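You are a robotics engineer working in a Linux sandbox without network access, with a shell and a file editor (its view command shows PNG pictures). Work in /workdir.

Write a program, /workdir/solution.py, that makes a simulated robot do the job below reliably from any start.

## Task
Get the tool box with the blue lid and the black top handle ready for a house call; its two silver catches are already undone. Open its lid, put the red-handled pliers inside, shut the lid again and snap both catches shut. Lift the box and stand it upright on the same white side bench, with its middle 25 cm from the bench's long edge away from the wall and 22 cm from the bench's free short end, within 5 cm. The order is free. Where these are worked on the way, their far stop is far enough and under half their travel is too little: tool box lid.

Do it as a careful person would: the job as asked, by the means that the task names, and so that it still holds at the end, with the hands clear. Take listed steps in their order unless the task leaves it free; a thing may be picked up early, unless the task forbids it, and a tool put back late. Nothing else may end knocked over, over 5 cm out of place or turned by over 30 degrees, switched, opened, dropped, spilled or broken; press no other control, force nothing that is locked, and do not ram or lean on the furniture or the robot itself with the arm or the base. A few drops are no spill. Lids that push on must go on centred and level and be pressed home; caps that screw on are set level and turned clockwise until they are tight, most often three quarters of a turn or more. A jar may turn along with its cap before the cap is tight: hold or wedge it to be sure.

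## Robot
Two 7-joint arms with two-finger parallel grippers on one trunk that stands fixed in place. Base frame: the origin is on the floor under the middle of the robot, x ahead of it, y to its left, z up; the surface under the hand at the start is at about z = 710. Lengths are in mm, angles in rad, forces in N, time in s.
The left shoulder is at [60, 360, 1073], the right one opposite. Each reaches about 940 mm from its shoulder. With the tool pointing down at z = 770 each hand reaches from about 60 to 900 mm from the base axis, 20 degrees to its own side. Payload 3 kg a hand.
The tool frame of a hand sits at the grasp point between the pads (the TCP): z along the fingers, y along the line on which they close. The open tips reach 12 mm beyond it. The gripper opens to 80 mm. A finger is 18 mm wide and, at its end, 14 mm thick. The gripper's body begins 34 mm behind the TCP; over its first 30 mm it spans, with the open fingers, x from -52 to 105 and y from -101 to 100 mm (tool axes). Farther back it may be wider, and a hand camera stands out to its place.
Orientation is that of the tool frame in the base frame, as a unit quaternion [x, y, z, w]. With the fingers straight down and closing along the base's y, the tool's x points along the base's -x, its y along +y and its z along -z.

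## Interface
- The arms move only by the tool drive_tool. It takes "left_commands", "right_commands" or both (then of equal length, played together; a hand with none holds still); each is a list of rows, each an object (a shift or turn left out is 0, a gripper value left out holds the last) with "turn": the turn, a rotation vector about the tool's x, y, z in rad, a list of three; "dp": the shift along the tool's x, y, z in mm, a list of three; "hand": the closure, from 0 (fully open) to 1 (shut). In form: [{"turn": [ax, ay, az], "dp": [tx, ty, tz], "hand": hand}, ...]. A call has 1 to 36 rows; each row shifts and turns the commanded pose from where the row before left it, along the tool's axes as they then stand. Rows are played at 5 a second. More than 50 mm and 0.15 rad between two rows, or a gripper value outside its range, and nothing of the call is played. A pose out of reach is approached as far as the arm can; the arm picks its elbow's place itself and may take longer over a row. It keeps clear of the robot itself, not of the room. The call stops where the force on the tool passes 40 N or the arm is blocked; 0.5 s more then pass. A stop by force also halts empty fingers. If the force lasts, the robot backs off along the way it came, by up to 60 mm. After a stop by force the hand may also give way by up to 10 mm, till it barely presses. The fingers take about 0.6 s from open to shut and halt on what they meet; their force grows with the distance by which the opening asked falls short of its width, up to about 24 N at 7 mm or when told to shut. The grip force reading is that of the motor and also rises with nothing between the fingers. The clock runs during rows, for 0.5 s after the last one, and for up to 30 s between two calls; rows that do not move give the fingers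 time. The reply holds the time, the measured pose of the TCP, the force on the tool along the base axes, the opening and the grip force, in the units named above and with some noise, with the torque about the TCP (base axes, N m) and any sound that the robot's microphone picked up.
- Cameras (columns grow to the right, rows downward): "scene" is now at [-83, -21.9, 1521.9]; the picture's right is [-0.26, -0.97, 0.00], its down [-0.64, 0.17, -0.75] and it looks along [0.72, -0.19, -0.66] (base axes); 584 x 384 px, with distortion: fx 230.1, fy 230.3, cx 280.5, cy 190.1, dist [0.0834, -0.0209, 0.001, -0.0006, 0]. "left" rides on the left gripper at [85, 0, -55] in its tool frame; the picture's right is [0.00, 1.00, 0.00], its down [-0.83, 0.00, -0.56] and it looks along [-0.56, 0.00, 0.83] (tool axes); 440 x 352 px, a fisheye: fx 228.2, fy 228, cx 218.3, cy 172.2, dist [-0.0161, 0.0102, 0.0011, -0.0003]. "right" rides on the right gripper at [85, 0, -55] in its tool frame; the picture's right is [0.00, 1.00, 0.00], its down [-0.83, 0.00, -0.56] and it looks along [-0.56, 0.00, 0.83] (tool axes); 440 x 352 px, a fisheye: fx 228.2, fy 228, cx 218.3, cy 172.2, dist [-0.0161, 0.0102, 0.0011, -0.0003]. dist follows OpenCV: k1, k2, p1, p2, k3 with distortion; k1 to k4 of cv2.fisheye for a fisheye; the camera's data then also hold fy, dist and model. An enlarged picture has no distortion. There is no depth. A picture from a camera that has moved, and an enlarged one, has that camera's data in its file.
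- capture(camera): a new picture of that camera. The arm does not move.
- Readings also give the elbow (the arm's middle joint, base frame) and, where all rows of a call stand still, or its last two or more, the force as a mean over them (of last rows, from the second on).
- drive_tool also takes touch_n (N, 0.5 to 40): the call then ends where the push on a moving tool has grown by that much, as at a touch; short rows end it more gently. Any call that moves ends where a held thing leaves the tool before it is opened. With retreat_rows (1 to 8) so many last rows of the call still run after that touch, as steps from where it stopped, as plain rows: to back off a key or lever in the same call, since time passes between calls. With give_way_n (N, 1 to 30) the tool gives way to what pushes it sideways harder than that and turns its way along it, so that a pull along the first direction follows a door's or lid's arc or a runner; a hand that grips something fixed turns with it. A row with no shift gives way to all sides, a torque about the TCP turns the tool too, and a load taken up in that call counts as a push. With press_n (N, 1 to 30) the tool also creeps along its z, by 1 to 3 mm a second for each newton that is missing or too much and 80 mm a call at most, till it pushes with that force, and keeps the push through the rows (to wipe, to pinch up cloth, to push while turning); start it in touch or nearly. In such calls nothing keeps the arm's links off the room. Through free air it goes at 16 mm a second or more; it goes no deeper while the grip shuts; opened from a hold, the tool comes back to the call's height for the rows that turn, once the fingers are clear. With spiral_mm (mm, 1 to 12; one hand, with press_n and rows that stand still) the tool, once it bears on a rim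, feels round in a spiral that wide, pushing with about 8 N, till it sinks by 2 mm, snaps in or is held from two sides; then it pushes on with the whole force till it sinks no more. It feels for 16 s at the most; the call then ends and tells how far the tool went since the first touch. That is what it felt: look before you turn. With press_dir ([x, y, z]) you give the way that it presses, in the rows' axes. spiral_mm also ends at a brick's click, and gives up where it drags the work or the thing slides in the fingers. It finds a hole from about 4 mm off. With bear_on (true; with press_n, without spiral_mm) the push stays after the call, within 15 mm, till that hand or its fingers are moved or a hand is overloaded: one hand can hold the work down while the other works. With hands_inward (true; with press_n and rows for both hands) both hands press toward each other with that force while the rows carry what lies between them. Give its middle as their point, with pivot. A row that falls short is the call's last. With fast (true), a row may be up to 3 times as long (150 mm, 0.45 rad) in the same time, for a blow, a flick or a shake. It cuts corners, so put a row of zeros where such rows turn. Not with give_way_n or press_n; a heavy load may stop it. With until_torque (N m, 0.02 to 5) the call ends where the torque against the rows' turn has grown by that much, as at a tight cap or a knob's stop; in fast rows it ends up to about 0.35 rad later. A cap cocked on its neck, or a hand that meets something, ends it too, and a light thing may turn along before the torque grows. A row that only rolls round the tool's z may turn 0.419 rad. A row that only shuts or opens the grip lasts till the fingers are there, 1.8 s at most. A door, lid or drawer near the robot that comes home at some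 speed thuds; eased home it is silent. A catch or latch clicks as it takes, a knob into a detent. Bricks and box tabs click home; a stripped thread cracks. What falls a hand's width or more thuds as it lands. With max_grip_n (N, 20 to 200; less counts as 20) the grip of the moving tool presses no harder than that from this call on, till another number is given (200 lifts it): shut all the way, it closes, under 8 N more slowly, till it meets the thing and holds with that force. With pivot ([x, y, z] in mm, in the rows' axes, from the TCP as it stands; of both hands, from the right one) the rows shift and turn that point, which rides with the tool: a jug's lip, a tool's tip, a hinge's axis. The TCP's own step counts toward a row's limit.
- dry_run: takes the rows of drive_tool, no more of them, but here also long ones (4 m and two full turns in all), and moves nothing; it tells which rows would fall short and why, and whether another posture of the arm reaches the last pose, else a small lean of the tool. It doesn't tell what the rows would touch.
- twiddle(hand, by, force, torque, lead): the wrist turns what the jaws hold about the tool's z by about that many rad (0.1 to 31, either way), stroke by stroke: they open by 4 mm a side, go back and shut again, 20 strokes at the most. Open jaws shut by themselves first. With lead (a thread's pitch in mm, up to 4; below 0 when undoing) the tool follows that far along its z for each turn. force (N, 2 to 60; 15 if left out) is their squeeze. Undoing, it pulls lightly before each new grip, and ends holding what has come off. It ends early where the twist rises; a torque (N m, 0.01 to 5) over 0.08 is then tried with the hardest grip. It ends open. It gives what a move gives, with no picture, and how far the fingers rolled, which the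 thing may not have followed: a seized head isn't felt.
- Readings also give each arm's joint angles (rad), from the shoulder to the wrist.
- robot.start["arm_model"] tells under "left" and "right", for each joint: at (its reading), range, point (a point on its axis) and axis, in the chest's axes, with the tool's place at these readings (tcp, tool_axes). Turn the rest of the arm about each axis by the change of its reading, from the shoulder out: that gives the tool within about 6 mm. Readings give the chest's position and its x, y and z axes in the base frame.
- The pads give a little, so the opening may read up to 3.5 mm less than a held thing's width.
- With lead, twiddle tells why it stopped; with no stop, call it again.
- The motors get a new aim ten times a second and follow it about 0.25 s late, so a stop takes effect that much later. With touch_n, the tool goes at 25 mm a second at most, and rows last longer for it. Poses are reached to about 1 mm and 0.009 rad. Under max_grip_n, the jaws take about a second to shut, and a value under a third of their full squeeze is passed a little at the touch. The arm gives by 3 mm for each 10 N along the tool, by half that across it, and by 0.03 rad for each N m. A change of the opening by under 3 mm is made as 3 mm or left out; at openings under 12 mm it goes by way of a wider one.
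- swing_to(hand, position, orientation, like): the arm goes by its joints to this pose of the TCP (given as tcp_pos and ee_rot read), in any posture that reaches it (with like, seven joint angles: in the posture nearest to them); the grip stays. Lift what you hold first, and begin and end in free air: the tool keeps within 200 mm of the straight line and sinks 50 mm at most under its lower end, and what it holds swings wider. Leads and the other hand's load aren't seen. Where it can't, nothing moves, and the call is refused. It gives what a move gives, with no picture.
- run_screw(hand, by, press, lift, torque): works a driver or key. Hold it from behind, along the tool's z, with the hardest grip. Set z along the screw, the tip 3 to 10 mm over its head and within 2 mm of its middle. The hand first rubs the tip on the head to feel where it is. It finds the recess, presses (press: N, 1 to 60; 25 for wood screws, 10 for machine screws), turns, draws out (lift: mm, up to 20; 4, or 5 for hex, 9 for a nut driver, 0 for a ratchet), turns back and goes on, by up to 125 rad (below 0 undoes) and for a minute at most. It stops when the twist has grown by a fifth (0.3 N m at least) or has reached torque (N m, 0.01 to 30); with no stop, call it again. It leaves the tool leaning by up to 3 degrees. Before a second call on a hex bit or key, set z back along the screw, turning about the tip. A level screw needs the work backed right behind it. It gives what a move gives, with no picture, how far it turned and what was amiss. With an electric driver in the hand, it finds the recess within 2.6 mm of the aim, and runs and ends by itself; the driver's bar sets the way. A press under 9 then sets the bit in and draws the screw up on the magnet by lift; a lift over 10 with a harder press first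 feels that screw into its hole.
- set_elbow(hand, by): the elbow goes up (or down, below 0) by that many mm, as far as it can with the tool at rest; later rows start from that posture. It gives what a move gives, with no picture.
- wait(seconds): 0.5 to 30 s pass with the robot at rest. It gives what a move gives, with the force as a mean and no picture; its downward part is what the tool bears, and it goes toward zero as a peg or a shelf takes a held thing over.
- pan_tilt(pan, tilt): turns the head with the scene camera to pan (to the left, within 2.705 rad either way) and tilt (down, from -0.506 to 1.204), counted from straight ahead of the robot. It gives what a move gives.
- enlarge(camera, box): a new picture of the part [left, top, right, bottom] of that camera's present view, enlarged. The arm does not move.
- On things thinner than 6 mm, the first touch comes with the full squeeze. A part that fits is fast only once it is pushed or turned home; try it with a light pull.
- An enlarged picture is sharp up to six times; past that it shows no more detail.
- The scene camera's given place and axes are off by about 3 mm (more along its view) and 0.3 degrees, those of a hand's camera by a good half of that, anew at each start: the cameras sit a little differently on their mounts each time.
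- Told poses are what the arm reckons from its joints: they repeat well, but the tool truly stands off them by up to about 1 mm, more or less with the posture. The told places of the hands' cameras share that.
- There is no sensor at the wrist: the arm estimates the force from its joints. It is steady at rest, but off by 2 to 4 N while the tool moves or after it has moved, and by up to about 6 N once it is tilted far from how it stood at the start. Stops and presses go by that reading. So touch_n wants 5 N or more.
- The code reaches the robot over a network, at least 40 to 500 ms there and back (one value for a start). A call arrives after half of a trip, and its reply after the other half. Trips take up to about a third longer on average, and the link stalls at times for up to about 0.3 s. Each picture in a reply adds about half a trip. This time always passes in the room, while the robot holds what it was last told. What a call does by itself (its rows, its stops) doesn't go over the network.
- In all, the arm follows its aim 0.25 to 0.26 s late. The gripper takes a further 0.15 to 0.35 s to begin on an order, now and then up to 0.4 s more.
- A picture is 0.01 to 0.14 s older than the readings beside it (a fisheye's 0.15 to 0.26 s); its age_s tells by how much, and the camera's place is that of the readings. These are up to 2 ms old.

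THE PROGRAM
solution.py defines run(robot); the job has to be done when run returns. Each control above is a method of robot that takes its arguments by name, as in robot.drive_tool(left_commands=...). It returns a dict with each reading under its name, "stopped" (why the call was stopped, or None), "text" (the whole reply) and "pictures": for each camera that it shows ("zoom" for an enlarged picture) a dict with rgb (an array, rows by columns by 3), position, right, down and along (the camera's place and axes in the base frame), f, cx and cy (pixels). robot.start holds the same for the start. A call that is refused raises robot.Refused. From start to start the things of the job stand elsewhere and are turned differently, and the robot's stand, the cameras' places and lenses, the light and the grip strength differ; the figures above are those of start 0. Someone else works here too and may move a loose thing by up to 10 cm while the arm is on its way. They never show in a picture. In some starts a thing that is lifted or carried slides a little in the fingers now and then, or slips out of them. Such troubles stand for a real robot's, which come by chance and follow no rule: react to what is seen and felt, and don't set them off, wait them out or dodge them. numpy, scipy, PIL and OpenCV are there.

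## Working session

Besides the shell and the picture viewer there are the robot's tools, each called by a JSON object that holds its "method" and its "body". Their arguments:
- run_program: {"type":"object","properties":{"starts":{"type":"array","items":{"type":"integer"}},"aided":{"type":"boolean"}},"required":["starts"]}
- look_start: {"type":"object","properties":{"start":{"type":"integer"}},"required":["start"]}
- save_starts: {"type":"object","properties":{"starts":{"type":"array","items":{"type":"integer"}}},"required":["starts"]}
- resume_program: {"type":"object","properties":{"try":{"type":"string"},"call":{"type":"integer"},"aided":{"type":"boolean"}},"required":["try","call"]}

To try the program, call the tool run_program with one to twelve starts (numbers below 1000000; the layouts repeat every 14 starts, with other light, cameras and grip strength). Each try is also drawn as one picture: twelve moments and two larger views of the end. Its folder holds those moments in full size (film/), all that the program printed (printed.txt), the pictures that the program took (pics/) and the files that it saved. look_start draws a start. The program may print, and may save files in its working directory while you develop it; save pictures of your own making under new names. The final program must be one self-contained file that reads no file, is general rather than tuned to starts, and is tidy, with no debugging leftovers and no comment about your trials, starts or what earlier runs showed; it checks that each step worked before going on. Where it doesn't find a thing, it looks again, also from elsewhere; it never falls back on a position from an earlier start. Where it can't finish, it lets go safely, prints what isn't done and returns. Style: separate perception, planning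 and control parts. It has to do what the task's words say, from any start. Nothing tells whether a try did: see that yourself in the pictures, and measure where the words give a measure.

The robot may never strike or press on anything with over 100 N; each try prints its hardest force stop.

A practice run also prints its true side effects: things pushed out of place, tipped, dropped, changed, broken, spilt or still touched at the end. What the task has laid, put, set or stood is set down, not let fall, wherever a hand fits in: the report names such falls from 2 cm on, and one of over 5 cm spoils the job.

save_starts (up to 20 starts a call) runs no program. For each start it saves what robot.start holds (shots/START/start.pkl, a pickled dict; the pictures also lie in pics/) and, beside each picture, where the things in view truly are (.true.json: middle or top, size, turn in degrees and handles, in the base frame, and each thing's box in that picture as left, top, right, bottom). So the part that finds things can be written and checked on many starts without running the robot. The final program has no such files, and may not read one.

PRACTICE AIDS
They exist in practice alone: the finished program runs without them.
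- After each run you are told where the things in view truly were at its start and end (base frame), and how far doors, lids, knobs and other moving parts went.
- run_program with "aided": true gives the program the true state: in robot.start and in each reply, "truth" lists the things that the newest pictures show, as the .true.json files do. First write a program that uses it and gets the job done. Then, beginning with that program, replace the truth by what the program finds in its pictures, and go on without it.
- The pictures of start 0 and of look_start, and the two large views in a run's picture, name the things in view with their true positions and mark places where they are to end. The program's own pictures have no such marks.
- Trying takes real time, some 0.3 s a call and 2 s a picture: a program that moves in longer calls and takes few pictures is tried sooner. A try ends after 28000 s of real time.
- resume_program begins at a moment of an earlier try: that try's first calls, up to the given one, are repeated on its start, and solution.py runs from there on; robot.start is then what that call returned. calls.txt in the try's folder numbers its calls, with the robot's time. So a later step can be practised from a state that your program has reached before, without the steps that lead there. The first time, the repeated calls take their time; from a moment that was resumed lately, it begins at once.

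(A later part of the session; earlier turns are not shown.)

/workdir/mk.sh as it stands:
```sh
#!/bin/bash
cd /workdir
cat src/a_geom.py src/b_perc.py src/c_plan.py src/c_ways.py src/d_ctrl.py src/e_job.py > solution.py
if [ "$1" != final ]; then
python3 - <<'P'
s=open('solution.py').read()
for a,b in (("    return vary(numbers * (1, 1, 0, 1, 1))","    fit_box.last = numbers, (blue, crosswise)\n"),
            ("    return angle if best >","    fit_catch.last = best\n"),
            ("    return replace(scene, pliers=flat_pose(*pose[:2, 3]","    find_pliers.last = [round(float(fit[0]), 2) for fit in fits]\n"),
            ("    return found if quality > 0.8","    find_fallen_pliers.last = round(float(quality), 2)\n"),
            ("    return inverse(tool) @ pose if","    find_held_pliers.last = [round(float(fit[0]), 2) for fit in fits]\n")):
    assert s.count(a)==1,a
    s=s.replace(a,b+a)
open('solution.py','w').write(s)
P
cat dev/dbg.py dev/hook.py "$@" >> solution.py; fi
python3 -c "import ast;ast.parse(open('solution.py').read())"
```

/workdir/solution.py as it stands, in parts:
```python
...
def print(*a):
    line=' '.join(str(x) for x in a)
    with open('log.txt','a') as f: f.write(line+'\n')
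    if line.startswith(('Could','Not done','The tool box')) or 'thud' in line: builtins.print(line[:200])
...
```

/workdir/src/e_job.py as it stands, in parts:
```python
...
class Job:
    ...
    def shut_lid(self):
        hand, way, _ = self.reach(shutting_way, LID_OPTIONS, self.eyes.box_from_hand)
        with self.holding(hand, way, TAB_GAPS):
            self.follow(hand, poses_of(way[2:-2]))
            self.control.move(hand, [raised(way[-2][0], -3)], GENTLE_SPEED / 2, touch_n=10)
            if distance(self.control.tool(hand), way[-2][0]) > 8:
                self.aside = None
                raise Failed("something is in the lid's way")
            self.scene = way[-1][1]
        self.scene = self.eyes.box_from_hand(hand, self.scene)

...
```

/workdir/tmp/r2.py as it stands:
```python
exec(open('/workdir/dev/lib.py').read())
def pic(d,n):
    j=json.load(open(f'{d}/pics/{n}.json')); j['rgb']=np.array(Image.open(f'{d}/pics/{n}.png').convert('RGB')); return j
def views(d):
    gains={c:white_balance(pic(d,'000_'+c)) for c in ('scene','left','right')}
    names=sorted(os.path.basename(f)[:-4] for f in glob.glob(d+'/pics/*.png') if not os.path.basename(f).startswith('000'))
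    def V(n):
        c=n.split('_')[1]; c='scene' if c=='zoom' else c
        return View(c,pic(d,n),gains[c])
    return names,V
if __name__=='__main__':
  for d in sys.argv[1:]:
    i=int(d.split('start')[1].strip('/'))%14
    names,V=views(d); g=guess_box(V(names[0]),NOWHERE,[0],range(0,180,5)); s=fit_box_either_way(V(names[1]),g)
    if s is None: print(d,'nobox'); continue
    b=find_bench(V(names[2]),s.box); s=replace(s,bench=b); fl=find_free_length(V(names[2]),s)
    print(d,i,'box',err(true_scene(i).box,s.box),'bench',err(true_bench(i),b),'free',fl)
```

{"method": "run_program", "body": {"starts": [1,3,7,8,11,13], "aided": true}}

```text
start 1: the program ran to its end; ended at 112 s after 57 calls; force stops 0; side effects: none; picture: runs/074_start1/film.png
truly, at the start (base frame, mm): tool box lid middle [823.0, 73.0, 874.0], turned to -0.0 degrees (shut 0.0, open 105.0); pliers middle [463.0, -81.0, 718.0], turned 52.0 degrees; tool box middle [822.0, 73.0, 771.0], turned -45.0 degrees; left tool box catch middle [653.0, 62.0, 796.0], turned to 90.0 degrees (shut 0.0, open 90.0); right tool box catch middle [811.0, -96.0, 796.0], turned to 90.0 degrees (shut 0.0, open 90.0); white side bench top [530.0, -177.0, 710.0], turned -135.0 degrees
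truly, at the end (base frame, mm): tool box lid middle [823.0, 73.0, 874.0], turned to -0.0 degrees (shut 0.0, open 105.0); pliers middle [463.0, -81.0, 718.0], turned 52.0 degrees; tool box middle [822.0, 73.0, 771.0], turned -45.0 degrees; left tool box catch middle [653.0, 62.0, 796.0], turned to 90.0 degrees (shut 0.0, open 90.0); right tool box catch middle [811.0, -96.0, 796.0], turned to 90.0 degrees (shut 0.0, open 90.0); white side bench top [530.0, -177.0, 710.0], turned -135.0 degrees
truly, parts that move: tool box lid turns from 0 (shut) to 105 (open) degrees: -0 at the start, -0 to -0 on the way, -0 at the end; left tool box catch turns from 0 (shut) to 90 (open) degrees: 90 at the start, 90 to 90 on the way, 90 at the end; right tool box catch turns from 0 (shut) to 90 (open) degrees: 90 at the start, 90 to 90 on the way, 90 at the end
 #4 fallen 0s q 0.00 None true [[463.0, -81.0, 718.0], [[432.0, -108.0, 717.0]], 52.0, 1, [708.0, 727.0]]
 #7 fallen 0s q 0.00 None true [[463.0, -81.0, 718.0], [[432.0, -108.0, 717.0]], 52.0, 1, [708.0, 727.0]]
 #10 fallen 6s q 1.00 (array([457. , -75.6, 720.2]), 'handle', [[419.0, -90.0, 717.0], [452.0, -116.0, 723.0]], 'yaw', -128, 'tilt', 0, 'spread', 2, 'top', 731) true [[463.0, -81.0, 718.0], [[432.0, -108.0, 717.0]], 52.0, 1, [708.0, 727.0]]
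 #13 fallen 6s q 1.00 (array([456.8, -77.7, 721.4]), 'handle', [[419.0, -92.0, 721.0], [452.0, -118.0, 719.0]], 'yaw', -128, 'tilt', -2, 'spread', 1, 'top', 732) true [[463.0, -81.0, 718.0], [[432.0, -108.0, 717.0]], 52.0, 1, [708.0, 727.0]]
found 3.9,-0.0,-0.2deg 0.8098845296503505

start 3: the program ran to its end; ended at 84 s after 49 calls; force stops 0; side effects: none; picture: runs/074_start3/film.png
truly, at the start (base frame, mm): tool box lid middle [779.0, -61.0, 874.0], turned to -0.0 degrees (shut 0.0, open 105.0); pliers middle [417.0, -50.0, 718.0], turned 70.0 degrees; tool box middle [779.0, -60.0, 771.0], turned -134.0 degrees; left tool box catch middle [766.0, 108.0, 796.0], turned to 90.0 degrees (shut 0.0, open 90.0); right tool box catch middle [610.0, -52.0, 796.0], turned to 90.0 degrees (shut 0.0, open 90.0); white side bench top [636.0, 0.0, 710.0], turned -135.0 degrees; portable television middle [866.0, -253.0, 835.0], turned -135.0 degrees
truly, at the end (base frame, mm): tool box lid middle [779.0, -61.0, 874.0], turned to -0.0 degrees (shut 0.0, open 105.0); pliers middle [417.0, -50.0, 718.0], turned 70.0 degrees; tool box middle [779.0, -60.0, 771.0], turned -134.0 degrees; left tool box catch middle [766.0, 108.0, 796.0], turned to 90.0 degrees (shut 0.0, open 90.0); right tool box catch middle [610.0, -52.0, 796.0], turned to 90.0 degrees (shut 0.0, open 90.0); white side bench top [636.0, 0.0, 710.0], turned -135.0 degrees
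truly, parts that move: tool box lid turns from 0 (shut) to 105 (open) degrees: -0 at the start, -0 to -0 on the way, -0 at the end; left tool box catch turns from 0 (shut) to 90 (open) degrees: 90 at the start, 90 to 90 on the way, 90 at the end; right tool box catch turns from 0 (shut) to 90 (open) degrees: 90 at the start, 90 to 90 on the way, 90 at the end
 #4 fallen 0s q 0.00 None true [[417.0, -50.0, 718.0], [[396.0, -86.0, 717.0]], 70.0, 1, [708.0, 727.0]]
 #7 fallen 6s q 1.00 (array([412.4, -44.9, 723.3]), 'handle', [[381.0, -70.0, 721.0], [418.0, -85.0, 721.0]], 'yaw', -112, 'tilt', -5, 'spread', -1, 'top', 737) true [[417.0, -50.0, 718.0], [[396.0, -86.0, 717.0]], 70.0, 1, [708.0, 727.0]]
 #10 fallen 6s q 1.00 (array([409.7, -46.9, 721.5]), 'handle', [[379.0, -73.0, 720.0], [416.0, -87.0, 720.0]], 'yaw', -110, 'tilt', -3, 'spread', 0, 'top', 733) true [[417.0, -50.0, 718.0], [[396.0, -86.0, 717.0]], 70.0, 1, [708.0, 727.0]]
found 2.1,-0.6,-0.4deg 0.06835023409749219

start 7: the program ran to its end; ended at 62 s after 33 calls; force stops 0; side effects: none; picture: runs/074_start7/film.png
truly, at the start (base frame, mm): tool box lid middle [744.0, 55.0, 874.0], turned to -0.0 degrees (shut 0.0, open 105.0); pliers middle [446.0, 12.0, 718.0], turned -141.0 degrees; tool box middle [743.0, 55.0, 771.0], turned -128.0 degrees; left tool box catch middle [713.0, 222.0, 796.0], turned to 90.0 degrees (shut 0.0, open 90.0); right tool box catch middle [574.0, 46.0, 796.0], turned to 90.0 degrees (shut 0.0, open 90.0)
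truly, at the end (base frame, mm): tool box lid middle [744.0, 55.0, 874.0], turned to -0.0 degrees (shut 0.0, open 105.0); pliers middle [446.0, 12.0, 718.0], turned -141.0 degrees; tool box middle [743.0, 55.0, 771.0], turned -128.0 degrees; left tool box catch middle [713.0, 222.0, 796.0], turned to 90.0 degrees (shut 0.0, open 90.0); right tool box catch middle [574.0, 46.0, 796.0], turned to 90.0 degrees (shut 0.0, open 90.0)
truly, parts that move: tool box lid turns from 0 (shut) to 105 (open) degrees: -0 at the start, -0 to -0 on the way, -0 at the end; left tool box catch turns from 0 (shut) to 90 (open) degrees: 90 at the start, 90 to 90 on the way, 90 at the end; right tool box catch turns from 0 (shut) to 90 (open) degrees: 90 at the start, 90 to 90 on the way, 90 at the end
 #4 fallen 4s q 0.84 (array([486.5,  33. , 798.1]), 'handle', [[508.0, 74.0, 811.0], [497.0, 23.0, 752.0]], 'yaw', 44, 'tilt', -36, 'spread', 29, 'top', 853) true [[446.0, 12.0, 718.0], [[482.0, 32.0, 717.0]], -141.0, 1, [708.0, 727.0]]
 #7 fallen 6s q 1.00 (array([449.6,   6.2, 718.2]), 'handle', [[490.0, 12.0, 719.0], [464.0, 44.0, 718.0]], 'yaw', 39, 'tilt', 1, 'spread', 1, 'top', 727) true [[446.0, 12.0, 718.0], [[482.0, 32.0, 717.0]], -141.0, 1, [708.0, 727.0]]
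found 2.3,0.3,0.0deg 0.7925037760812028

start 8: the program ran to its end; ended at 67 s after 38 calls; force stops 0; side effects: none; picture: runs/074_start8/film.png
truly, at the start (base frame, mm): tool box lid middle [839.0, 160.0, 874.0], turned to -0.0 degrees (shut 0.0, open 105.0); pliers middle [590.0, 117.0, 718.0], turned 90.0 degrees; tool box middle [838.0, 159.0, 771.0], turned -45.0 degrees; left tool box catch middle [669.0, 149.0, 796.0], turned to 90.0 degrees (shut 0.0, open 90.0); right tool box catch middle [828.0, -10.0, 796.0], turned to 90.0 degrees (shut 0.0, open 90.0); white side bench top [601.0, -35.0, 710.0], turned -135.0 degrees
truly, at the end (base frame, mm): tool box lid middle [839.0, 160.0, 874.0], turned to -0.0 degrees (shut 0.0, open 105.0); pliers middle [590.0, 117.0, 718.0], turned 90.0 degrees; tool box middle [838.0, 159.0, 771.0], turned -45.0 degrees; left tool box catch middle [669.0, 149.0, 796.0], turned to 90.0 degrees (shut 0.0, open 90.0); right tool box catch middle [828.0, -10.0, 796.0], turned to 90.0 degrees (shut 0.0, open 90.0); white side bench top [601.0, -35.0, 710.0], turned -135.0 degrees
truly, parts that move: tool box lid turns from 0 (shut) to 105 (open) degrees: -0 at the start, -0 to -0 on the way, -0 at the end; left tool box catch turns from 0 (shut) to 90 (open) degrees: 90 at the start, 90 to 90 on the way, 90 at the end; right tool box catch turns from 0 (shut) to 90 (open) degrees: 90 at the start, 90 to 90 on the way, 90 at the end
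 #4 fallen 6s q 0.98 (array([585.3, 118.5, 724.2]), 'handle', [[604.0, 83.0, 721.0], [564.0, 84.0, 720.0]], 'yaw', -91, 'tilt', -6, 'spread', 0, 'top', 739) true [[590.0, 117.0, 718.0], [[583.0, 76.0, 717.0]], 90.0, 1, [708.0, 727.0]]
 #7 fallen 5s q 1.00 (array([584.7, 116.8, 719.9]), 'handle', [[564.0, 82.0, 719.0], [605.0, 82.0, 719.0]], 'yaw', -90, 'tilt', -2, 'spread', 0, 'top', 730) true [[590.0, 117.0, 718.0], [[583.0, 76.0, 717.0]], 90.0, 1, [708.0, 727.0]]
found 2.9,2.0,0.1deg 0.3280302474248451

start 11: the program ran to its end; ended at 68 s after 37 calls; force stops 0; side effects: none; picture: runs/074_start11/film.png
truly, at the start (base frame, mm): tool box lid middle [878.0, 200.0, 874.0], turned to -0.0 degrees (shut 0.0, open 105.0); pliers middle [688.0, 52.0, 718.0], turned 149.0 degrees; tool box middle [878.0, 199.0, 771.0], turned -45.0 degrees; left tool box catch middle [709.0, 189.0, 796.0], turned to 90.0 degrees (shut 0.0, open 90.0); right tool box catch middle [867.0, 30.0, 796.0], turned to 90.0 degrees (shut 0.0, open 90.0); white side bench top [601.0, -35.0, 710.0], turned -135.0 degrees; portable television middle [830.0, -288.0, 835.0], turned -135.0 degrees; small black monitor middle [960.0, -317.0, 910.0], turned -135.0 degrees
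truly, at the end (base frame, mm): tool box lid middle [878.0, 200.0, 874.0], turned to -0.0 degrees (shut 0.0, open 105.0); pliers middle [688.0, 52.0, 718.0], turned 149.0 degrees; tool box middle [878.0, 199.0, 771.0], turned -45.0 degrees; left tool box catch middle [709.0, 189.0, 796.0], turned to 90.0 degrees (shut 0.0, open 90.0); right tool box catch middle [867.0, 30.0, 796.0], turned to 90.0 degrees (shut 0.0, open 90.0); white side bench top [601.0, -35.0, 710.0], turned -135.0 degrees
truly, parts that move: tool box lid turns from 0 (shut) to 105 (open) degrees: -0 at the start, -0 to -0 on the way, -0 at the end; left tool box catch turns from 0 (shut) to 90 (open) degrees: 90 at the start, 90 to 90 on the way, 90 at the end; right tool box catch turns from 0 (shut) to 90 (open) degrees: 90 at the start, 90 to 90 on the way, 90 at the end
 #4 fallen 6s q 1.00 (array([685.6,  45.8, 721. ]), 'handle', [[705.0, 10.0, 719.0], [726.0, 44.0, 719.0]], 'yaw', -32, 'tilt', -3, 'spread', 0, 'top', 732) true [[688.0, 52.0, 718.0], [[719.0, 24.0, 717.0]], 149.0, 1, [708.0, 727.0]]
 #7 fallen 6s q 1.00 (array([684.8,  45.8, 721.1]), 'handle', [[704.0, 10.0, 721.0], [725.0, 46.0, 719.0]], 'yaw', -31, 'tilt', -2, 'spread', 1, 'top', 731) true [[688.0, 52.0, 718.0], [[719.0, 24.0, 717.0]], 149.0, 1, [708.0, 727.0]]
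found 3.2,-0.1,0.4deg 0.7633920965604393

start 13: the program ran to its end; ended at 73 s after 47 calls; force stops 0; side effects: none; picture: runs/074_start13/film.png
truly, at the start (base frame, mm): tool box lid middle [767.0, 105.0, 874.0], turned to -0.0 degrees (shut 0.0, open 105.0); pliers middle [527.0, -210.0, 718.0], turned -150.0 degrees; tool box middle [766.0, 105.0, 771.0], turned -33.0 degrees; left tool box catch middle [603.0, 59.0, 796.0], turned to 90.0 degrees (shut 0.0, open 90.0); right tool box catch middle [791.0, -63.0, 796.0], turned to 90.0 degrees (shut 0.0, open 90.0); white side bench top [636.0, -71.0, 710.0], turned -135.0 degrees
truly, at the end (base frame, mm): tool box lid middle [767.0, 105.0, 874.0], turned to -0.0 degrees (shut 0.0, open 105.0); pliers middle [527.0, -210.0, 718.0], turned -150.0 degrees; tool box middle [766.0, 105.0, 771.0], turned -33.0 degrees; left tool box catch middle [603.0, 59.0, 796.0], turned to 90.0 degrees (shut 0.0, open 90.0); right tool box catch middle [791.0, -63.0, 796.0], turned to 90.0 degrees (shut 0.0, open 90.0); white side bench top [636.0, -71.0, 710.0], turned -135.0 degrees
truly, parts that move: tool box lid turns from 0 (shut) to 105 (open) degrees: -0 at the start, -0 to -0 on the way, -0 at the end; left tool box catch turns from 0 (shut) to 90 (open) degrees: 90 at the start, 90 to 90 on the way, 90 at the end; right tool box catch turns from 0 (shut) to 90 (open) degrees: 90 at the start, 90 to 90 on the way, 90 at the end
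 #4 fallen 0s q 0.00 None true [[527.0, -210.0, 718.0], [[566.0, -196.0, 717.0]], -150.0, 1, [708.0, 727.0]]
 #7 fallen 0s q 0.00 None true [[527.0, -210.0, 718.0], [[566.0, -196.0, 717.0]], -150.0, 1, [708.0, 727.0]]
 #10 fallen 6s q 1.00 (array([ 529.8, -217.8,  718.8]), 'handle', [[570.0, -218.0, 718.0], [550.0, -182.0, 718.0]], 'yaw', 30, 'tilt', -1, 'spread', 1, 'top', 727) true [[527.0, -210.0, 718.0], [[566.0, -196.0, 717.0]], -150.0, 1, [708.0, 727.0]]
found 1.3,-0.9,0.1deg 0.8123694616977097
```

```bash
cd /workdir; python3 - <<'P'
p='src/e_job.py'; s=open(p).read()
s=s.replace("GENTLE_SPEED / 2, touch_n=10)\n            if distance","GENTLE_SPEED / 2, touch_n=20)\n            if distance")
open(p,'w').write(s)
P
./mk.sh final; awk 'length>120{print FILENAME": "FNR}' solution.py; python3 - <<'P'
import re,ast
s=open('/workdir/solution.py').read(); t=ast.parse(s)
names=set()
for n in ast.walk(t):
    if isinstance(n,(ast.FunctionDef,ast.ClassDef)): names.add(n.name)
    if isinstance(n,ast.Name) and isinstance(n.ctx,ast.Store): names.add(n.id)
    if isinstance(n,ast.alias): names.add(n.asname or n.name)
print([n for n in names if len(re.findall(r'\b'+n+r'\b',s))<2])
P
python3 -m pyflakes solution.py 2>&1 | head; wc -l solution.py; rm -rf tmp/src_075; cp -r src tmp/src_075; cp solution.py tmp/solution_075.py
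```

```text
['run']
python3.13: No module named pyflakes
1770 solution.py
```

{"method": "run_program", "body": {"starts": [322,323,324,325,326,327,328]}}

```text
start 322: the program ran to its end; ended at 306 s after 143 calls; force stops 0; side effects: none; picture: runs/075_start322/film.png
truly, at the start (base frame, mm): tool box lid middle [670.0, 80.0, 874.0], turned to -0.0 degrees (shut 0.0, open 105.0); pliers middle [594.0, -231.0, 718.0], turned 126.0 degrees; tool box middle [669.0, 80.0, 771.0], turned -133.0 degrees; left tool box catch middle [651.0, 249.0, 796.0], turned to 90.0 degrees (shut 0.0, open 90.0); right tool box catch middle [500.0, 84.0, 796.0], turned to 90.0 degrees (shut 0.0, open 90.0)
truly, at the end (base frame, mm): tool box lid middle [579.0, -77.0, 874.0], turned to -0.0 degrees (shut 0.0, open 105.0); tool box middle [579.0, -77.0, 771.0], turned -135.0 degrees; left tool box catch middle [582.0, 78.0, 828.0], turned to 0.0 degrees (shut 0.0, open 90.0); right tool box catch middle [424.0, -82.0, 828.0], turned to 0.0 degrees (shut 0.0, open 90.0)
truly, parts that move: tool box lid turns from 0 (shut) to 105 (open) degrees: -0 at the start, -0 to 105 on the way, -0 at the end; left tool box catch turns from 0 (shut) to 90 (open) degrees: 90 at the start, -0 to 90 on the way, 0 at the end; right tool box catch turns from 0 (shut) to 90 (open) degrees: 90 at the start, -0 to 90 on the way, 0 at the end
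The tool box is packed, latched and in its place.

start 323: the program ran to its end; ended at 369 s after 173 calls; force stops 0; side effects: none; picture: runs/075_start323/film.png
truly, at the start (base frame, mm): tool box lid middle [823.0, 73.0, 874.0], turned to -0.0 degrees (shut 0.0, open 105.0); pliers middle [463.0, -81.0, 718.0], turned 52.0 degrees; tool box middle [822.0, 73.0, 771.0], turned -45.0 degrees; left tool box catch middle [653.0, 62.0, 796.0], turned to 90.0 degrees (shut 0.0, open 90.0); right tool box catch middle [811.0, -96.0, 796.0], turned to 90.0 degrees (shut 0.0, open 90.0); white side bench top [530.0, -177.0, 710.0], turned -135.0 degrees
truly, at the end (base frame, mm): tool box lid middle [505.0, -229.0, 874.0], turned to -0.0 degrees (shut 0.0, open 105.0); tool box middle [504.0, -230.0, 771.0], turned -45.0 degrees; left tool box catch middle [350.0, -225.0, 828.0], turned to 0.0 degrees (shut 0.0, open 90.0); right tool box catch middle [508.0, -384.0, 828.0], turned to 0.0 degrees (shut 0.0, open 90.0); white side bench top [530.0, -177.0, 710.0], turned -135.0 degrees
truly, parts that move: tool box lid turns from 0 (shut) to 105 (open) degrees: -0 at the start, -0 to 105 on the way, -0 at the end; left tool box catch turns from 0 (shut) to 90 (open) degrees: 90 at the start, -0 to 90 on the way, 0 at the end; right tool box catch turns from 0 (shut) to 90 (open) degrees: 90 at the start, -0 to 90 on the way, 0 at the end
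Could not put the pliers in: stopped in row 30 (left hand): the held thing left the tool; the commanded pose is now the measured one
The tool box is packed, latched and in its place.

start 324: the program ran to its end; ended at 293 s after 121 calls; force stops 0; side effects: none; picture: runs/075_start324/film.png
truly, at the start (base frame, mm): tool box lid middle [699.0, 102.0, 874.0], turned to -0.0 degrees (shut 0.0, open 105.0); pliers middle [390.0, -222.0, 718.0], turned 75.0 degrees; tool box middle [698.0, 101.0, 771.0], turned -45.0 degrees; left tool box catch middle [529.0, 91.0, 796.0], turned to 90.0 degrees (shut 0.0, open 90.0); right tool box catch middle [687.0, -67.0, 796.0], turned to 90.0 degrees (shut 0.0, open 90.0); white side bench top [566.0, -71.0, 710.0], turned -135.0 degrees; portable television middle [795.0, -324.0, 835.0], turned -135.0 degrees
truly, at the end (base frame, mm): tool box lid middle [544.0, -122.0, 874.0], turned to -0.0 degrees (shut 0.0, open 105.0); tool box middle [544.0, -123.0, 771.0], turned -45.0 degrees; left tool box catch middle [389.0, -118.0, 828.0], turned to 0.0 degrees (shut 0.0, open 90.0); right tool box catch middle [547.0, -277.0, 828.0], turned to 0.0 degrees (shut 0.0, open 90.0); white side bench top [566.0, -71.0, 710.0], turned -135.0 degrees
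truly, parts that move: tool box lid turns from 0 (shut) to 105 (open) degrees: -0 at the start, -0 to 105 on the way, -0 at the end; left tool box catch turns from 0 (shut) to 90 (open) degrees: 90 at the start, -0 to 90 on the way, 0 at the end; right tool box catch turns from 0 (shut) to 90 (open) degrees: 90 at the start, -0 to 90 on the way, 0 at the end
The tool box is packed, latched and in its place.

start 325: the program ran to its end; ended at 300 s after 148 calls; force stops 0; side effects: none; picture: runs/075_start325/film.png
truly, at the start (base frame, mm): tool box lid middle [779.0, -61.0, 874.0], turned to -0.0 degrees (shut 0.0, open 105.0); pliers middle [417.0, -50.0, 718.0], turned 70.0 degrees; tool box middle [779.0, -60.0, 771.0], turned -134.0 degrees; left tool box catch middle [766.0, 108.0, 796.0], turned to 90.0 degrees (shut 0.0, open 90.0); right tool box catch middle [610.0, -52.0, 796.0], turned to 90.0 degrees (shut 0.0, open 90.0); white side bench top [636.0, 0.0, 710.0], turned -135.0 degrees
truly, at the end (base frame, mm): tool box lid middle [609.0, -48.0, 874.0], turned to -0.0 degrees (shut 0.0, open 105.0); tool box middle [608.0, -47.0, 771.0], turned -135.0 degrees; left tool box catch middle [613.0, 107.0, 828.0], turned to 0.0 degrees (shut 0.0, open 90.0); right tool box catch middle [454.0, -51.0, 828.0], turned to 0.0 degrees (shut 0.0, open 90.0); white side bench top [636.0, 0.0, 710.0], turned -135.0 degrees
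truly, parts that move: tool box lid turns from 0 (shut) to 105 (open) degrees: -0 at the start, -0 to 105 on the way, -0 at the end; left tool box catch turns from 0 (shut) to 90 (open) degrees: 90 at the start, -0 to 90 on the way, 0 at the end; right tool box catch turns from 0 (shut) to 90 (open) degrees: 90 at the start, -0 to 90 on the way, 0 at the end
The tool box is packed, latched and in its place.

start 326: the program ran to its end; ended at 294 s after 130 calls; force stops 0; side effects: none; picture: runs/075_start326/film.png
truly, at the start (base frame, mm): tool box lid middle [736.0, 57.0, 874.0], turned to -0.0 degrees (shut 0.0, open 105.0); pliers middle [515.0, -53.0, 718.0], turned -6.0 degrees; tool box middle [736.0, 57.0, 771.0], turned -58.0 degrees; left tool box catch middle [569.0, 85.0, 796.0], turned to 90.0 degrees (shut 0.0, open 90.0); right tool box catch middle [687.0, -105.0, 796.0], turned to 90.0 degrees (shut 0.0, open 90.0); white side bench top [566.0, -71.0, 710.0], turned -135.0 degrees
truly, at the end (base frame, mm): tool box lid middle [545.0, -122.0, 874.0], turned to -0.0 degrees (shut 0.0, open 105.0); tool box middle [544.0, -123.0, 771.0], turned -45.0 degrees; left tool box catch middle [390.0, -117.0, 828.0], turned to 0.0 degrees (shut 0.0, open 90.0); right tool box catch middle [547.0, -277.0, 828.0], turned to 0.0 degrees (shut 0.0, open 90.0); white side bench top [566.0, -71.0, 710.0], turned -135.0 degrees
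truly, parts that move: tool box lid turns from 0 (shut) to 105 (open) degrees: -0 at the start, -0 to 105 on the way, -0 at the end; left tool box catch turns from 0 (shut) to 90 (open) degrees: 90 at the start, -0 to 90 on the way, 0 at the end; right tool box catch turns from 0 (shut) to 90 (open) degrees: 90 at the start, -0 to 90 on the way, 0 at the end
The tool box is packed, latched and in its place.

start 327: the program ran to its end; ended at 282 s after 133 calls; force stops 0; side effects: none; picture: runs/075_start327/film.png
truly, at the start (base frame, mm): tool box lid middle [686.0, 225.0, 874.0], turned to -0.0 degrees (shut 0.0, open 105.0); pliers middle [609.0, -180.0, 718.0], turned -161.0 degrees; tool box middle [686.0, 225.0, 771.0], turned -122.0 degrees; left tool box catch middle [638.0, 387.0, 796.0], turned to 90.0 degrees (shut 0.0, open 90.0); right tool box catch middle [519.0, 198.0, 796.0], turned to 90.0 degrees (shut 0.0, open 90.0); white side bench top [566.0, 0.0, 710.0], turned -135.0 degrees
truly, at the end (base frame, mm): tool box lid middle [541.0, -48.0, 874.0], turned to -0.0 degrees (shut 0.0, open 105.0); tool box middle [541.0, -47.0, 771.0], turned -134.0 degrees; left tool box catch middle [543.0, 107.0, 828.0], turned to 0.0 degrees (shut 0.0, open 90.0); right tool box catch middle [386.0, -53.0, 828.0], turned to 0.0 degrees (shut 0.0, open 90.0)
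truly, parts that move: tool box lid turns from 0 (shut) to 105 (open) degrees: -0 at the start, -0 to 105 on the way, -0 at the end; left tool box catch turns from 0 (shut) to 90 (open) degrees: 90 at the start, -0 to 90 on the way, 0 at the end; right tool box catch turns from 0 (shut) to 90 (open) degrees: 90 at the start, -0 to 90 on the way, 0 at the end
The tool box is packed, latched and in its place.

start 328: the program ran to its end; ended at 314 s after 149 calls; force stops 0; side effects: none; picture: runs/075_start328/film.png
truly, at the start (base frame, mm): tool box lid middle [751.0, -14.0, 874.0], turned to -0.0 degrees (shut 0.0, open 105.0); pliers middle [403.0, -176.0, 718.0], turned -36.0 degrees; tool box middle [751.0, -14.0, 771.0], turned -134.0 degrees; left tool box catch middle [737.0, 155.0, 796.0], turned to 90.0 degrees (shut 0.0, open 90.0); right tool box catch middle [581.0, -6.0, 796.0], turned to 90.0 degrees (shut 0.0, open 90.0); white side bench top [601.0, -35.0, 710.0], turned -135.0 degrees
truly, at the end (base frame, mm): tool box lid middle [580.0, -84.0, 874.0], turned to -0.0 degrees (shut 0.0, open 105.0); tool box middle [579.0, -84.0, 771.0], turned -136.0 degrees; left tool box catch middle [586.0, 71.0, 828.0], turned to 0.0 degrees (shut 0.0, open 90.0); right tool box catch middle [425.0, -86.0, 828.0], turned to 0.0 degrees (shut 0.0, open 90.0); white side bench top [601.0, -35.0, 710.0], turned -135.0 degrees
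truly, parts that move: tool box lid turns from 0 (shut) to 105 (open) degrees: -0 at the start, -0 to 105 on the way, -0 at the end; left tool box catch turns from 0 (shut) to 90 (open) degrees: 90 at the start, -0 to 90 on the way, 0 at the end; right tool box catch turns from 0 (shut) to 90 (open) degrees: 90 at the start, -0 to 90 on the way, 0 at the end
The tool box is packed, latched and in its place.
```

```bash
cd /workdir && cmp solution.py tmp/solution_075.py && echo same && wc -l solution.py && ls runs | tail -12 && cat tmp/chk.py && python3 tmp/chk.py runs/075_start*
```

```text
same
1770 solution.py
074_start11
074_start13
074_start3
074_start7
074_start8
075_start322
075_start323
075_start324
075_start325
075_start326
075_start327
075_start328
exec(open('/workdir/tmp/r2.py').read().split("if __name__")[0])
from PIL import ImageDraw
ims=[]
for d in sys.argv[1:]:
    fs=sorted(f for f in glob.glob(d+'/pics/*.png') if ('left' in f or 'right' in f) and '/000' not in f)
    last=None
    for k,f in enumerate(fs):
        j=json.load(open(f[:-4]+'.json')); a=np.array(Image.open(f).convert('RGB')).astype(float)
        if j['position'][2]>950 and (redness(a)[40:260,120:320]>.2).sum()>250 and np.median(a[60:200,140:300])<70: last=k
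    im=Image.open(fs[last if last is not None else 0]).convert('RGB').resize((330,264)); ImageDraw.Draw(im).text((4,4),d[-3:]+(' ?' if last is None else ''),fill=(255,255,0)); ims.append(np.array(im))
show(ims,5)
```

View /workdir/tmp/v.png

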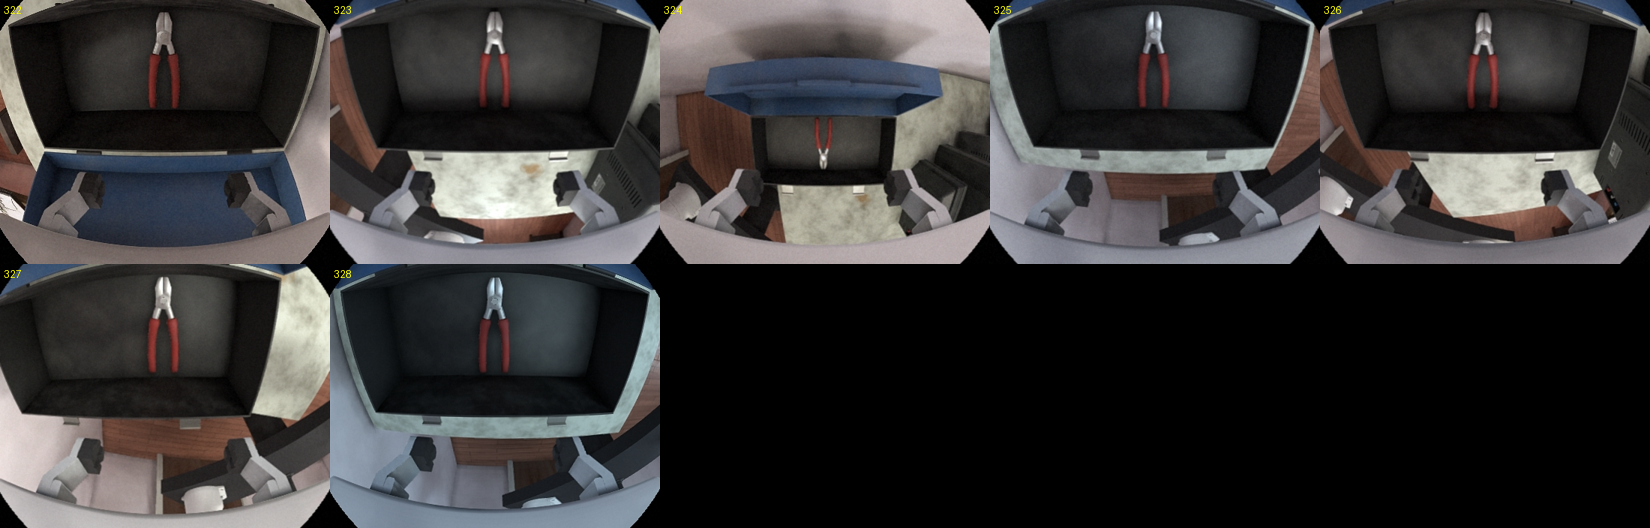

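{"method": "run_program", "body": {"starts": [329,330,331,332,333,334,335]}}

```text
start 329: the program ran to its end; ended at 329 s after 144 calls; force stops 0; side effects: none; picture: runs/076_start329/film.png
truly, at the start (base frame, mm): tool box lid middle [744.0, 55.0, 874.0], turned to -0.0 degrees (shut 0.0, open 105.0); pliers middle [446.0, 12.0, 718.0], turned -141.0 degrees; tool box middle [743.0, 55.0, 771.0], turned -128.0 degrees; left tool box catch middle [713.0, 222.0, 796.0], turned to 90.0 degrees (shut 0.0, open 90.0); right tool box catch middle [574.0, 46.0, 796.0], turned to 90.0 degrees (shut 0.0, open 90.0)
truly, at the end (base frame, mm): tool box lid middle [610.0, -49.0, 874.0], turned to -0.0 degrees (shut 0.0, open 105.0); tool box middle [609.0, -49.0, 771.0], turned -135.0 degrees; left tool box catch middle [614.0, 105.0, 828.0], turned to 0.0 degrees (shut 0.0, open 90.0); right tool box catch middle [455.0, -52.0, 828.0], turned to 0.0 degrees (shut 0.0, open 90.0)
truly, parts that move: tool box lid turns from 0 (shut) to 105 (open) degrees: -0 at the start, -0 to 105 on the way, -0 at the end; left tool box catch turns from 0 (shut) to 90 (open) degrees: 90 at the start, -0 to 90 on the way, 0 at the end; right tool box catch turns from 0 (shut) to 90 (open) degrees: 90 at the start, -0 to 90 on the way, 0 at the end
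The tool box is packed, latched and in its place.

start 330: the program ran to its end; ended at 516 s after 227 calls; force stops 0; side effects: none; picture: runs/076_start330/film.png
truly, at the start (base frame, mm): tool box lid middle [839.0, 160.0, 874.0], turned to -0.0 degrees (shut 0.0, open 105.0); pliers middle [590.0, 117.0, 718.0], turned 90.0 degrees; tool box middle [838.0, 160.0, 771.0], turned -45.0 degrees; left tool box catch middle [669.0, 149.0, 796.0], turned to 90.0 degrees (shut 0.0, open 90.0); right tool box catch middle [828.0, -9.0, 796.0], turned to 90.0 degrees (shut 0.0, open 90.0); white side bench top [601.0, -35.0, 710.0], turned -135.0 degrees
truly, at the end (base frame, mm): tool box lid middle [582.0, -92.0, 874.0], turned to -0.0 degrees (shut 0.0, open 105.0); tool box middle [581.0, -93.0, 771.0], turned -46.0 degrees; left tool box catch middle [427.0, -87.0, 828.0], turned to 0.0 degrees (shut 0.0, open 90.0); right tool box catch middle [584.0, -247.0, 828.0], turned to 0.0 degrees (shut 0.0, open 90.0); white side bench top [601.0, -35.0, 710.0], turned -135.0 degrees
truly, parts that move: tool box lid turns from 0 (shut) to 105 (open) degrees: -0 at the start, -0 to 105 on the way, -0 at the end; left tool box catch turns from 0 (shut) to 90 (open) degrees: 90 at the start, -0 to 90 on the way, 0 at the end; right tool box catch turns from 0 (shut) to 90 (open) degrees: 90 at the start, -0 to 90 on the way, 0 at the end
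Could not put the pliers in: stopped in row 11 (left hand): the held thing left the tool; the commanded pose is now the measured one
Could not put the pliers in: the jaws missed their hold
The tool box is packed, latched and in its place.

start 331: the program ran to its end; ended at 266 s after 123 calls; force stops 0; side effects: none; picture: runs/076_start331/film.png
truly, at the start (base frame, mm): tool box lid middle [745.0, 93.0, 874.0], turned to -0.0 degrees (shut 0.0, open 105.0); pliers middle [473.0, -192.0, 718.0], turned -104.0 degrees; tool box middle [745.0, 94.0, 771.0], turned -146.0 degrees; left tool box catch middle [766.0, 262.0, 796.0], turned to 90.0 degrees (shut 0.0, open 90.0); right tool box catch middle [581.0, 136.0, 796.0], turned to 90.0 degrees (shut 0.0, open 90.0); white side bench top [601.0, -35.0, 710.0], turned -135.0 degrees
truly, at the end (base frame, mm): tool box lid middle [579.0, -84.0, 874.0], turned to -0.0 degrees (shut 0.0, open 105.0); tool box middle [578.0, -84.0, 771.0], turned -136.0 degrees; left tool box catch middle [585.0, 70.0, 828.0], turned to 0.0 degrees (shut 0.0, open 90.0); right tool box catch middle [424.0, -86.0, 828.0], turned to 0.0 degrees (shut 0.0, open 90.0)
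truly, parts that move: tool box lid turns from 0 (shut) to 105 (open) degrees: -0 at the start, -0 to 105 on the way, -0 at the end; left tool box catch turns from 0 (shut) to 90 (open) degrees: 90 at the start, -0 to 90 on the way, 0 at the end; right tool box catch turns from 0 (shut) to 90 (open) degrees: 90 at the start, -0 to 90 on the way, 0 at the end
The tool box is packed, latched and in its place.

start 332: the program ran to its end; ended at 326 s after 152 calls; force stops 0; side effects: none; picture: runs/076_start332/film.png
truly, at the start (base frame, mm): tool box lid middle [823.0, 144.0, 874.0], turned to -0.0 degrees (shut 0.0, open 105.0); pliers middle [402.0, -55.0, 718.0], turned 41.0 degrees; tool box middle [822.0, 143.0, 771.0], turned -45.0 degrees; left tool box catch middle [653.0, 133.0, 796.0], turned to 90.0 degrees (shut 0.0, open 90.0); right tool box catch middle [811.0, -26.0, 796.0], turned to 90.0 degrees (shut 0.0, open 90.0); white side bench top [601.0, -35.0, 710.0], turned -135.0 degrees
truly, at the end (base frame, mm): tool box lid middle [583.0, -95.0, 874.0], turned to -0.0 degrees (shut 0.0, open 105.0); tool box middle [582.0, -95.0, 771.0], turned -46.0 degrees; left tool box catch middle [428.0, -90.0, 828.0], turned to 0.0 degrees (shut 0.0, open 90.0); right tool box catch middle [585.0, -250.0, 828.0], turned to 0.0 degrees (shut 0.0, open 90.0); white side bench top [601.0, -35.0, 710.0], turned -135.0 degrees
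truly, parts that move: tool box lid turns from 0 (shut) to 105 (open) degrees: -0 at the start, -0 to 105 on the way, -0 at the end; left tool box catch turns from 0 (shut) to 90 (open) degrees: 90 at the start, -0 to 90 on the way, 0 at the end; right tool box catch turns from 0 (shut) to 90 (open) degrees: 90 at the start, -0 to 90 on the way, 0 at the end
The tool box is packed, latched and in its place.

start 333: the program ran to its end; ended at 491 s after 228 calls; force stops 0; side effects: none; picture: runs/076_start333/film.png
truly, at the start (base frame, mm): tool box lid middle [878.0, 200.0, 874.0], turned to -0.0 degrees (shut 0.0, open 105.0); pliers middle [688.0, 52.0, 718.0], turned 149.0 degrees; tool box middle [878.0, 199.0, 771.0], turned -45.0 degrees; left tool box catch middle [709.0, 188.0, 796.0], turned to 90.0 degrees (shut 0.0, open 90.0); right tool box catch middle [867.0, 30.0, 796.0], turned to 90.0 degrees (shut 0.0, open 90.0); white side bench top [601.0, -35.0, 710.0], turned -135.0 degrees
truly, at the end (base frame, mm): tool box lid middle [578.0, -92.0, 874.0], turned to -0.0 degrees (shut 0.0, open 105.0); tool box middle [578.0, -93.0, 771.0], turned -45.0 degrees; left tool box catch middle [423.0, -89.0, 828.0], turned to 0.0 degrees (shut 0.0, open 90.0); right tool box catch middle [582.0, -247.0, 828.0], turned to 0.0 degrees (shut 0.0, open 90.0); white side bench top [601.0, -35.0, 710.0], turned -135.0 degrees
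truly, parts that move: tool box lid turns from 0 (shut) to 105 (open) degrees: -0 at the start, -0 to 105 on the way, -0 at the end; left tool box catch turns from 0 (shut) to 90 (open) degrees: 90 at the start, -0 to 90 on the way, 0 at the end; right tool box catch turns from 0 (shut) to 90 (open) degrees: 90 at the start, -0 to 90 on the way, 0 at the end
Could not open the lid: the fingers met something on the way to their hold
Could not put the pliers in: stopped in row 36 (left hand): the held thing left the tool; the commanded pose is now the measured one
The tool box is packed, latched and in its place.

start 334: the program ran to its end; ended at 290 s after 136 calls; force stops 0; side effects: none; picture: runs/076_start334/film.png
truly, at the start (base frame, mm): tool box lid middle [818.0, 25.0, 874.0], turned to -0.0 degrees (shut 0.0, open 105.0); pliers middle [352.0, -116.0, 718.0], turned 114.0 degrees; tool box middle [817.0, 26.0, 771.0], turned -121.0 degrees; left tool box catch middle [766.0, 187.0, 796.0], turned to 90.0 degrees (shut 0.0, open 90.0); right tool box catch middle [651.0, -5.0, 796.0], turned to 90.0 degrees (shut 0.0, open 90.0); white side bench top [566.0, -71.0, 710.0], turned -135.0 degrees
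truly, at the end (base frame, mm): tool box lid middle [546.0, -122.0, 874.0], turned to -0.0 degrees (shut 0.0, open 105.0); tool box middle [546.0, -121.0, 771.0], turned -135.0 degrees; left tool box catch middle [550.0, 33.0, 828.0], turned to 0.0 degrees (shut 0.0, open 90.0); right tool box catch middle [392.0, -126.0, 828.0], turned to 0.0 degrees (shut 0.0, open 90.0)
truly, parts that move: tool box lid turns from 0 (shut) to 105 (open) degrees: -0 at the start, -0 to 105 on the way, -0 at the end; left tool box catch turns from 0 (shut) to 90 (open) degrees: 90 at the start, -0 to 90 on the way, 0 at the end; right tool box catch turns from 0 (shut) to 90 (open) degrees: 90 at the start, 0 to 90 on the way, 0 at the end
The tool box is packed, latched and in its place.

start 335: the program ran to its end; ended at 320 s after 135 calls; force stops 0; side effects: none; picture: runs/076_start335/film.png
truly, at the start (base frame, mm): tool box lid middle [767.0, 105.0, 874.0], turned to -0.0 degrees (shut 0.0, open 105.0); pliers middle [527.0, -210.0, 718.0], turned -150.0 degrees; tool box middle [766.0, 105.0, 771.0], turned -33.0 degrees; left tool box catch middle [603.0, 59.0, 796.0], turned to 90.0 degrees (shut 0.0, open 90.0); right tool box catch middle [791.0, -63.0, 796.0], turned to 90.0 degrees (shut 0.0, open 90.0); white side bench top [636.0, -71.0, 710.0], turned -135.0 degrees
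truly, at the end (base frame, mm): tool box lid middle [613.0, -129.0, 874.0], turned to -0.0 degrees (shut 0.0, open 105.0); tool box middle [613.0, -130.0, 771.0], turned -45.0 degrees; left tool box catch middle [458.0, -125.0, 828.0], turned to 0.0 degrees (shut 0.0, open 90.0); right tool box catch middle [616.0, -284.0, 828.0], turned to 0.0 degrees (shut 0.0, open 90.0); white side bench top [636.0, -71.0, 710.0], turned -135.0 degrees
truly, parts that move: tool box lid turns from 0 (shut) to 105 (open) degrees: -0 at the start, -0 to 105 on the way, -0 at the end; left tool box catch turns from 0 (shut) to 90 (open) degrees: 90 at the start, -0 to 90 on the way, 0 at the end; right tool box catch turns from 0 (shut) to 90 (open) degrees: 90 at the start, -0 to 90 on the way, 0 at the end
The tool box is packed, latched and in its place.
```

```bash
cd /workdir && python3 tmp/chk.py runs/076_start* && cat runs/076_start333/calls.txt | cut -c1-200 | sed -n 1,110p
```

```text
1 1.8 s swing_to
2 3.4 s swing_to
3 5.1 s swing_to
4 6.4 s pan_tilt
5 7.7 s wait
6 8.0 s capture
7 8.5 s enlarge
8 10.2 s pan_tilt
9 11.5 s wait
10 11.8 s capture
11 15.0 s pan_tilt
12 16.3 s wait
13 16.6 s capture
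14 17.0 s enlarge
15 28.0 s swing_to
16 30.1 s swing_to
17 32.1 s swing_to
18 33.4 s wait
19 33.7 s capture
20 37.2 s drive_tool
21 39.9 s drive_tool
22 41.7 s wait
23 43.1 s drive_tool
24 45.9 s drive_tool
25 47.8 s swing_to
26 49.8 s swing_to
27 52.0 s swing_to
28 53.3 s pan_tilt
29 54.6 s wait
30 54.9 s capture
31 55.5 s enlarge
32 57.2 s pan_tilt
33 58.5 s wait
34 58.8 s capture
35 59.3 s enlarge
36 67.8 s swing_to
37 69.9 s swing_to
38 71.5 s swing_to
39 73.2 s swing_to
40 74.5 s wait
41 74.8 s capture
42 78.4 s drive_tool
43 81.0 s drive_tool
44 82.8 s drive_tool
45 86.4 s drive_tool
46 89.2 s drive_tool
47 91.0 s drive_tool
48 93.8 s drive_tool
49 95.1 s wait
50 95.4 s capture
51 98.9 s swing_to
52 100.8 s swing_to
53 102.6 s swing_to
54 105.2 s swing_to
55 107.4 s swing_to
56 109.6 s swing_to
57 110.9 s wait
58 111.2 s capture
59 113.5 s drive_tool
60 116.0 s drive_tool
61 118.5 s drive_tool
62 123.3 s drive_tool
63 125.5 s drive_tool
64 127.5 s drive_tool
65 128.8 s wait
66 129.1 s capture
67 134.3 s swing_to
68 136.5 s swing_to
69 137.8 s wait
70 138.1 s capture
71 141.4 s drive_tool
72 144.2 s drive_tool
73 146.0 s drive_tool
74 154.0 s drive_tool
75 156.0 s drive_tool
76 158.2 s drive_tool
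77 160.2 s drive_tool
78 161.5 s wait
79 161.8 s capture
80 175.5 s swing_to
81 176.9 s wait
82 177.2 s capture
83 180.0 s drive_tool
84 182.6 s drive_tool
85 184.9 s drive_tool
86 192.7 s drive_tool
87 194.0 s wait
88 194.3 s capture
89 199.6 s drive_tool
90 200.9 s wait
91 201.2 s capture
92 202.5 s drive_tool
93 210.5 s drive_tool
94 212.3 s wait
95 214.5 s drive_tool
96 218.9 s drive_tool
97 220.8 s swing_to
98 222.8 s swing_to
99 224.7 s swing_to
100 226.0 s pan_tilt
101 227.3 s wait
102 227.6 s capture
103 228.1 s enlarge
104 229.8 s pan_tilt
105 231.1 s wait
106 231.4 s capture
107 231.8 s enlarge
108 233.7 s pan_tilt
109 235.0 s wait
110 235.3 s capture
```

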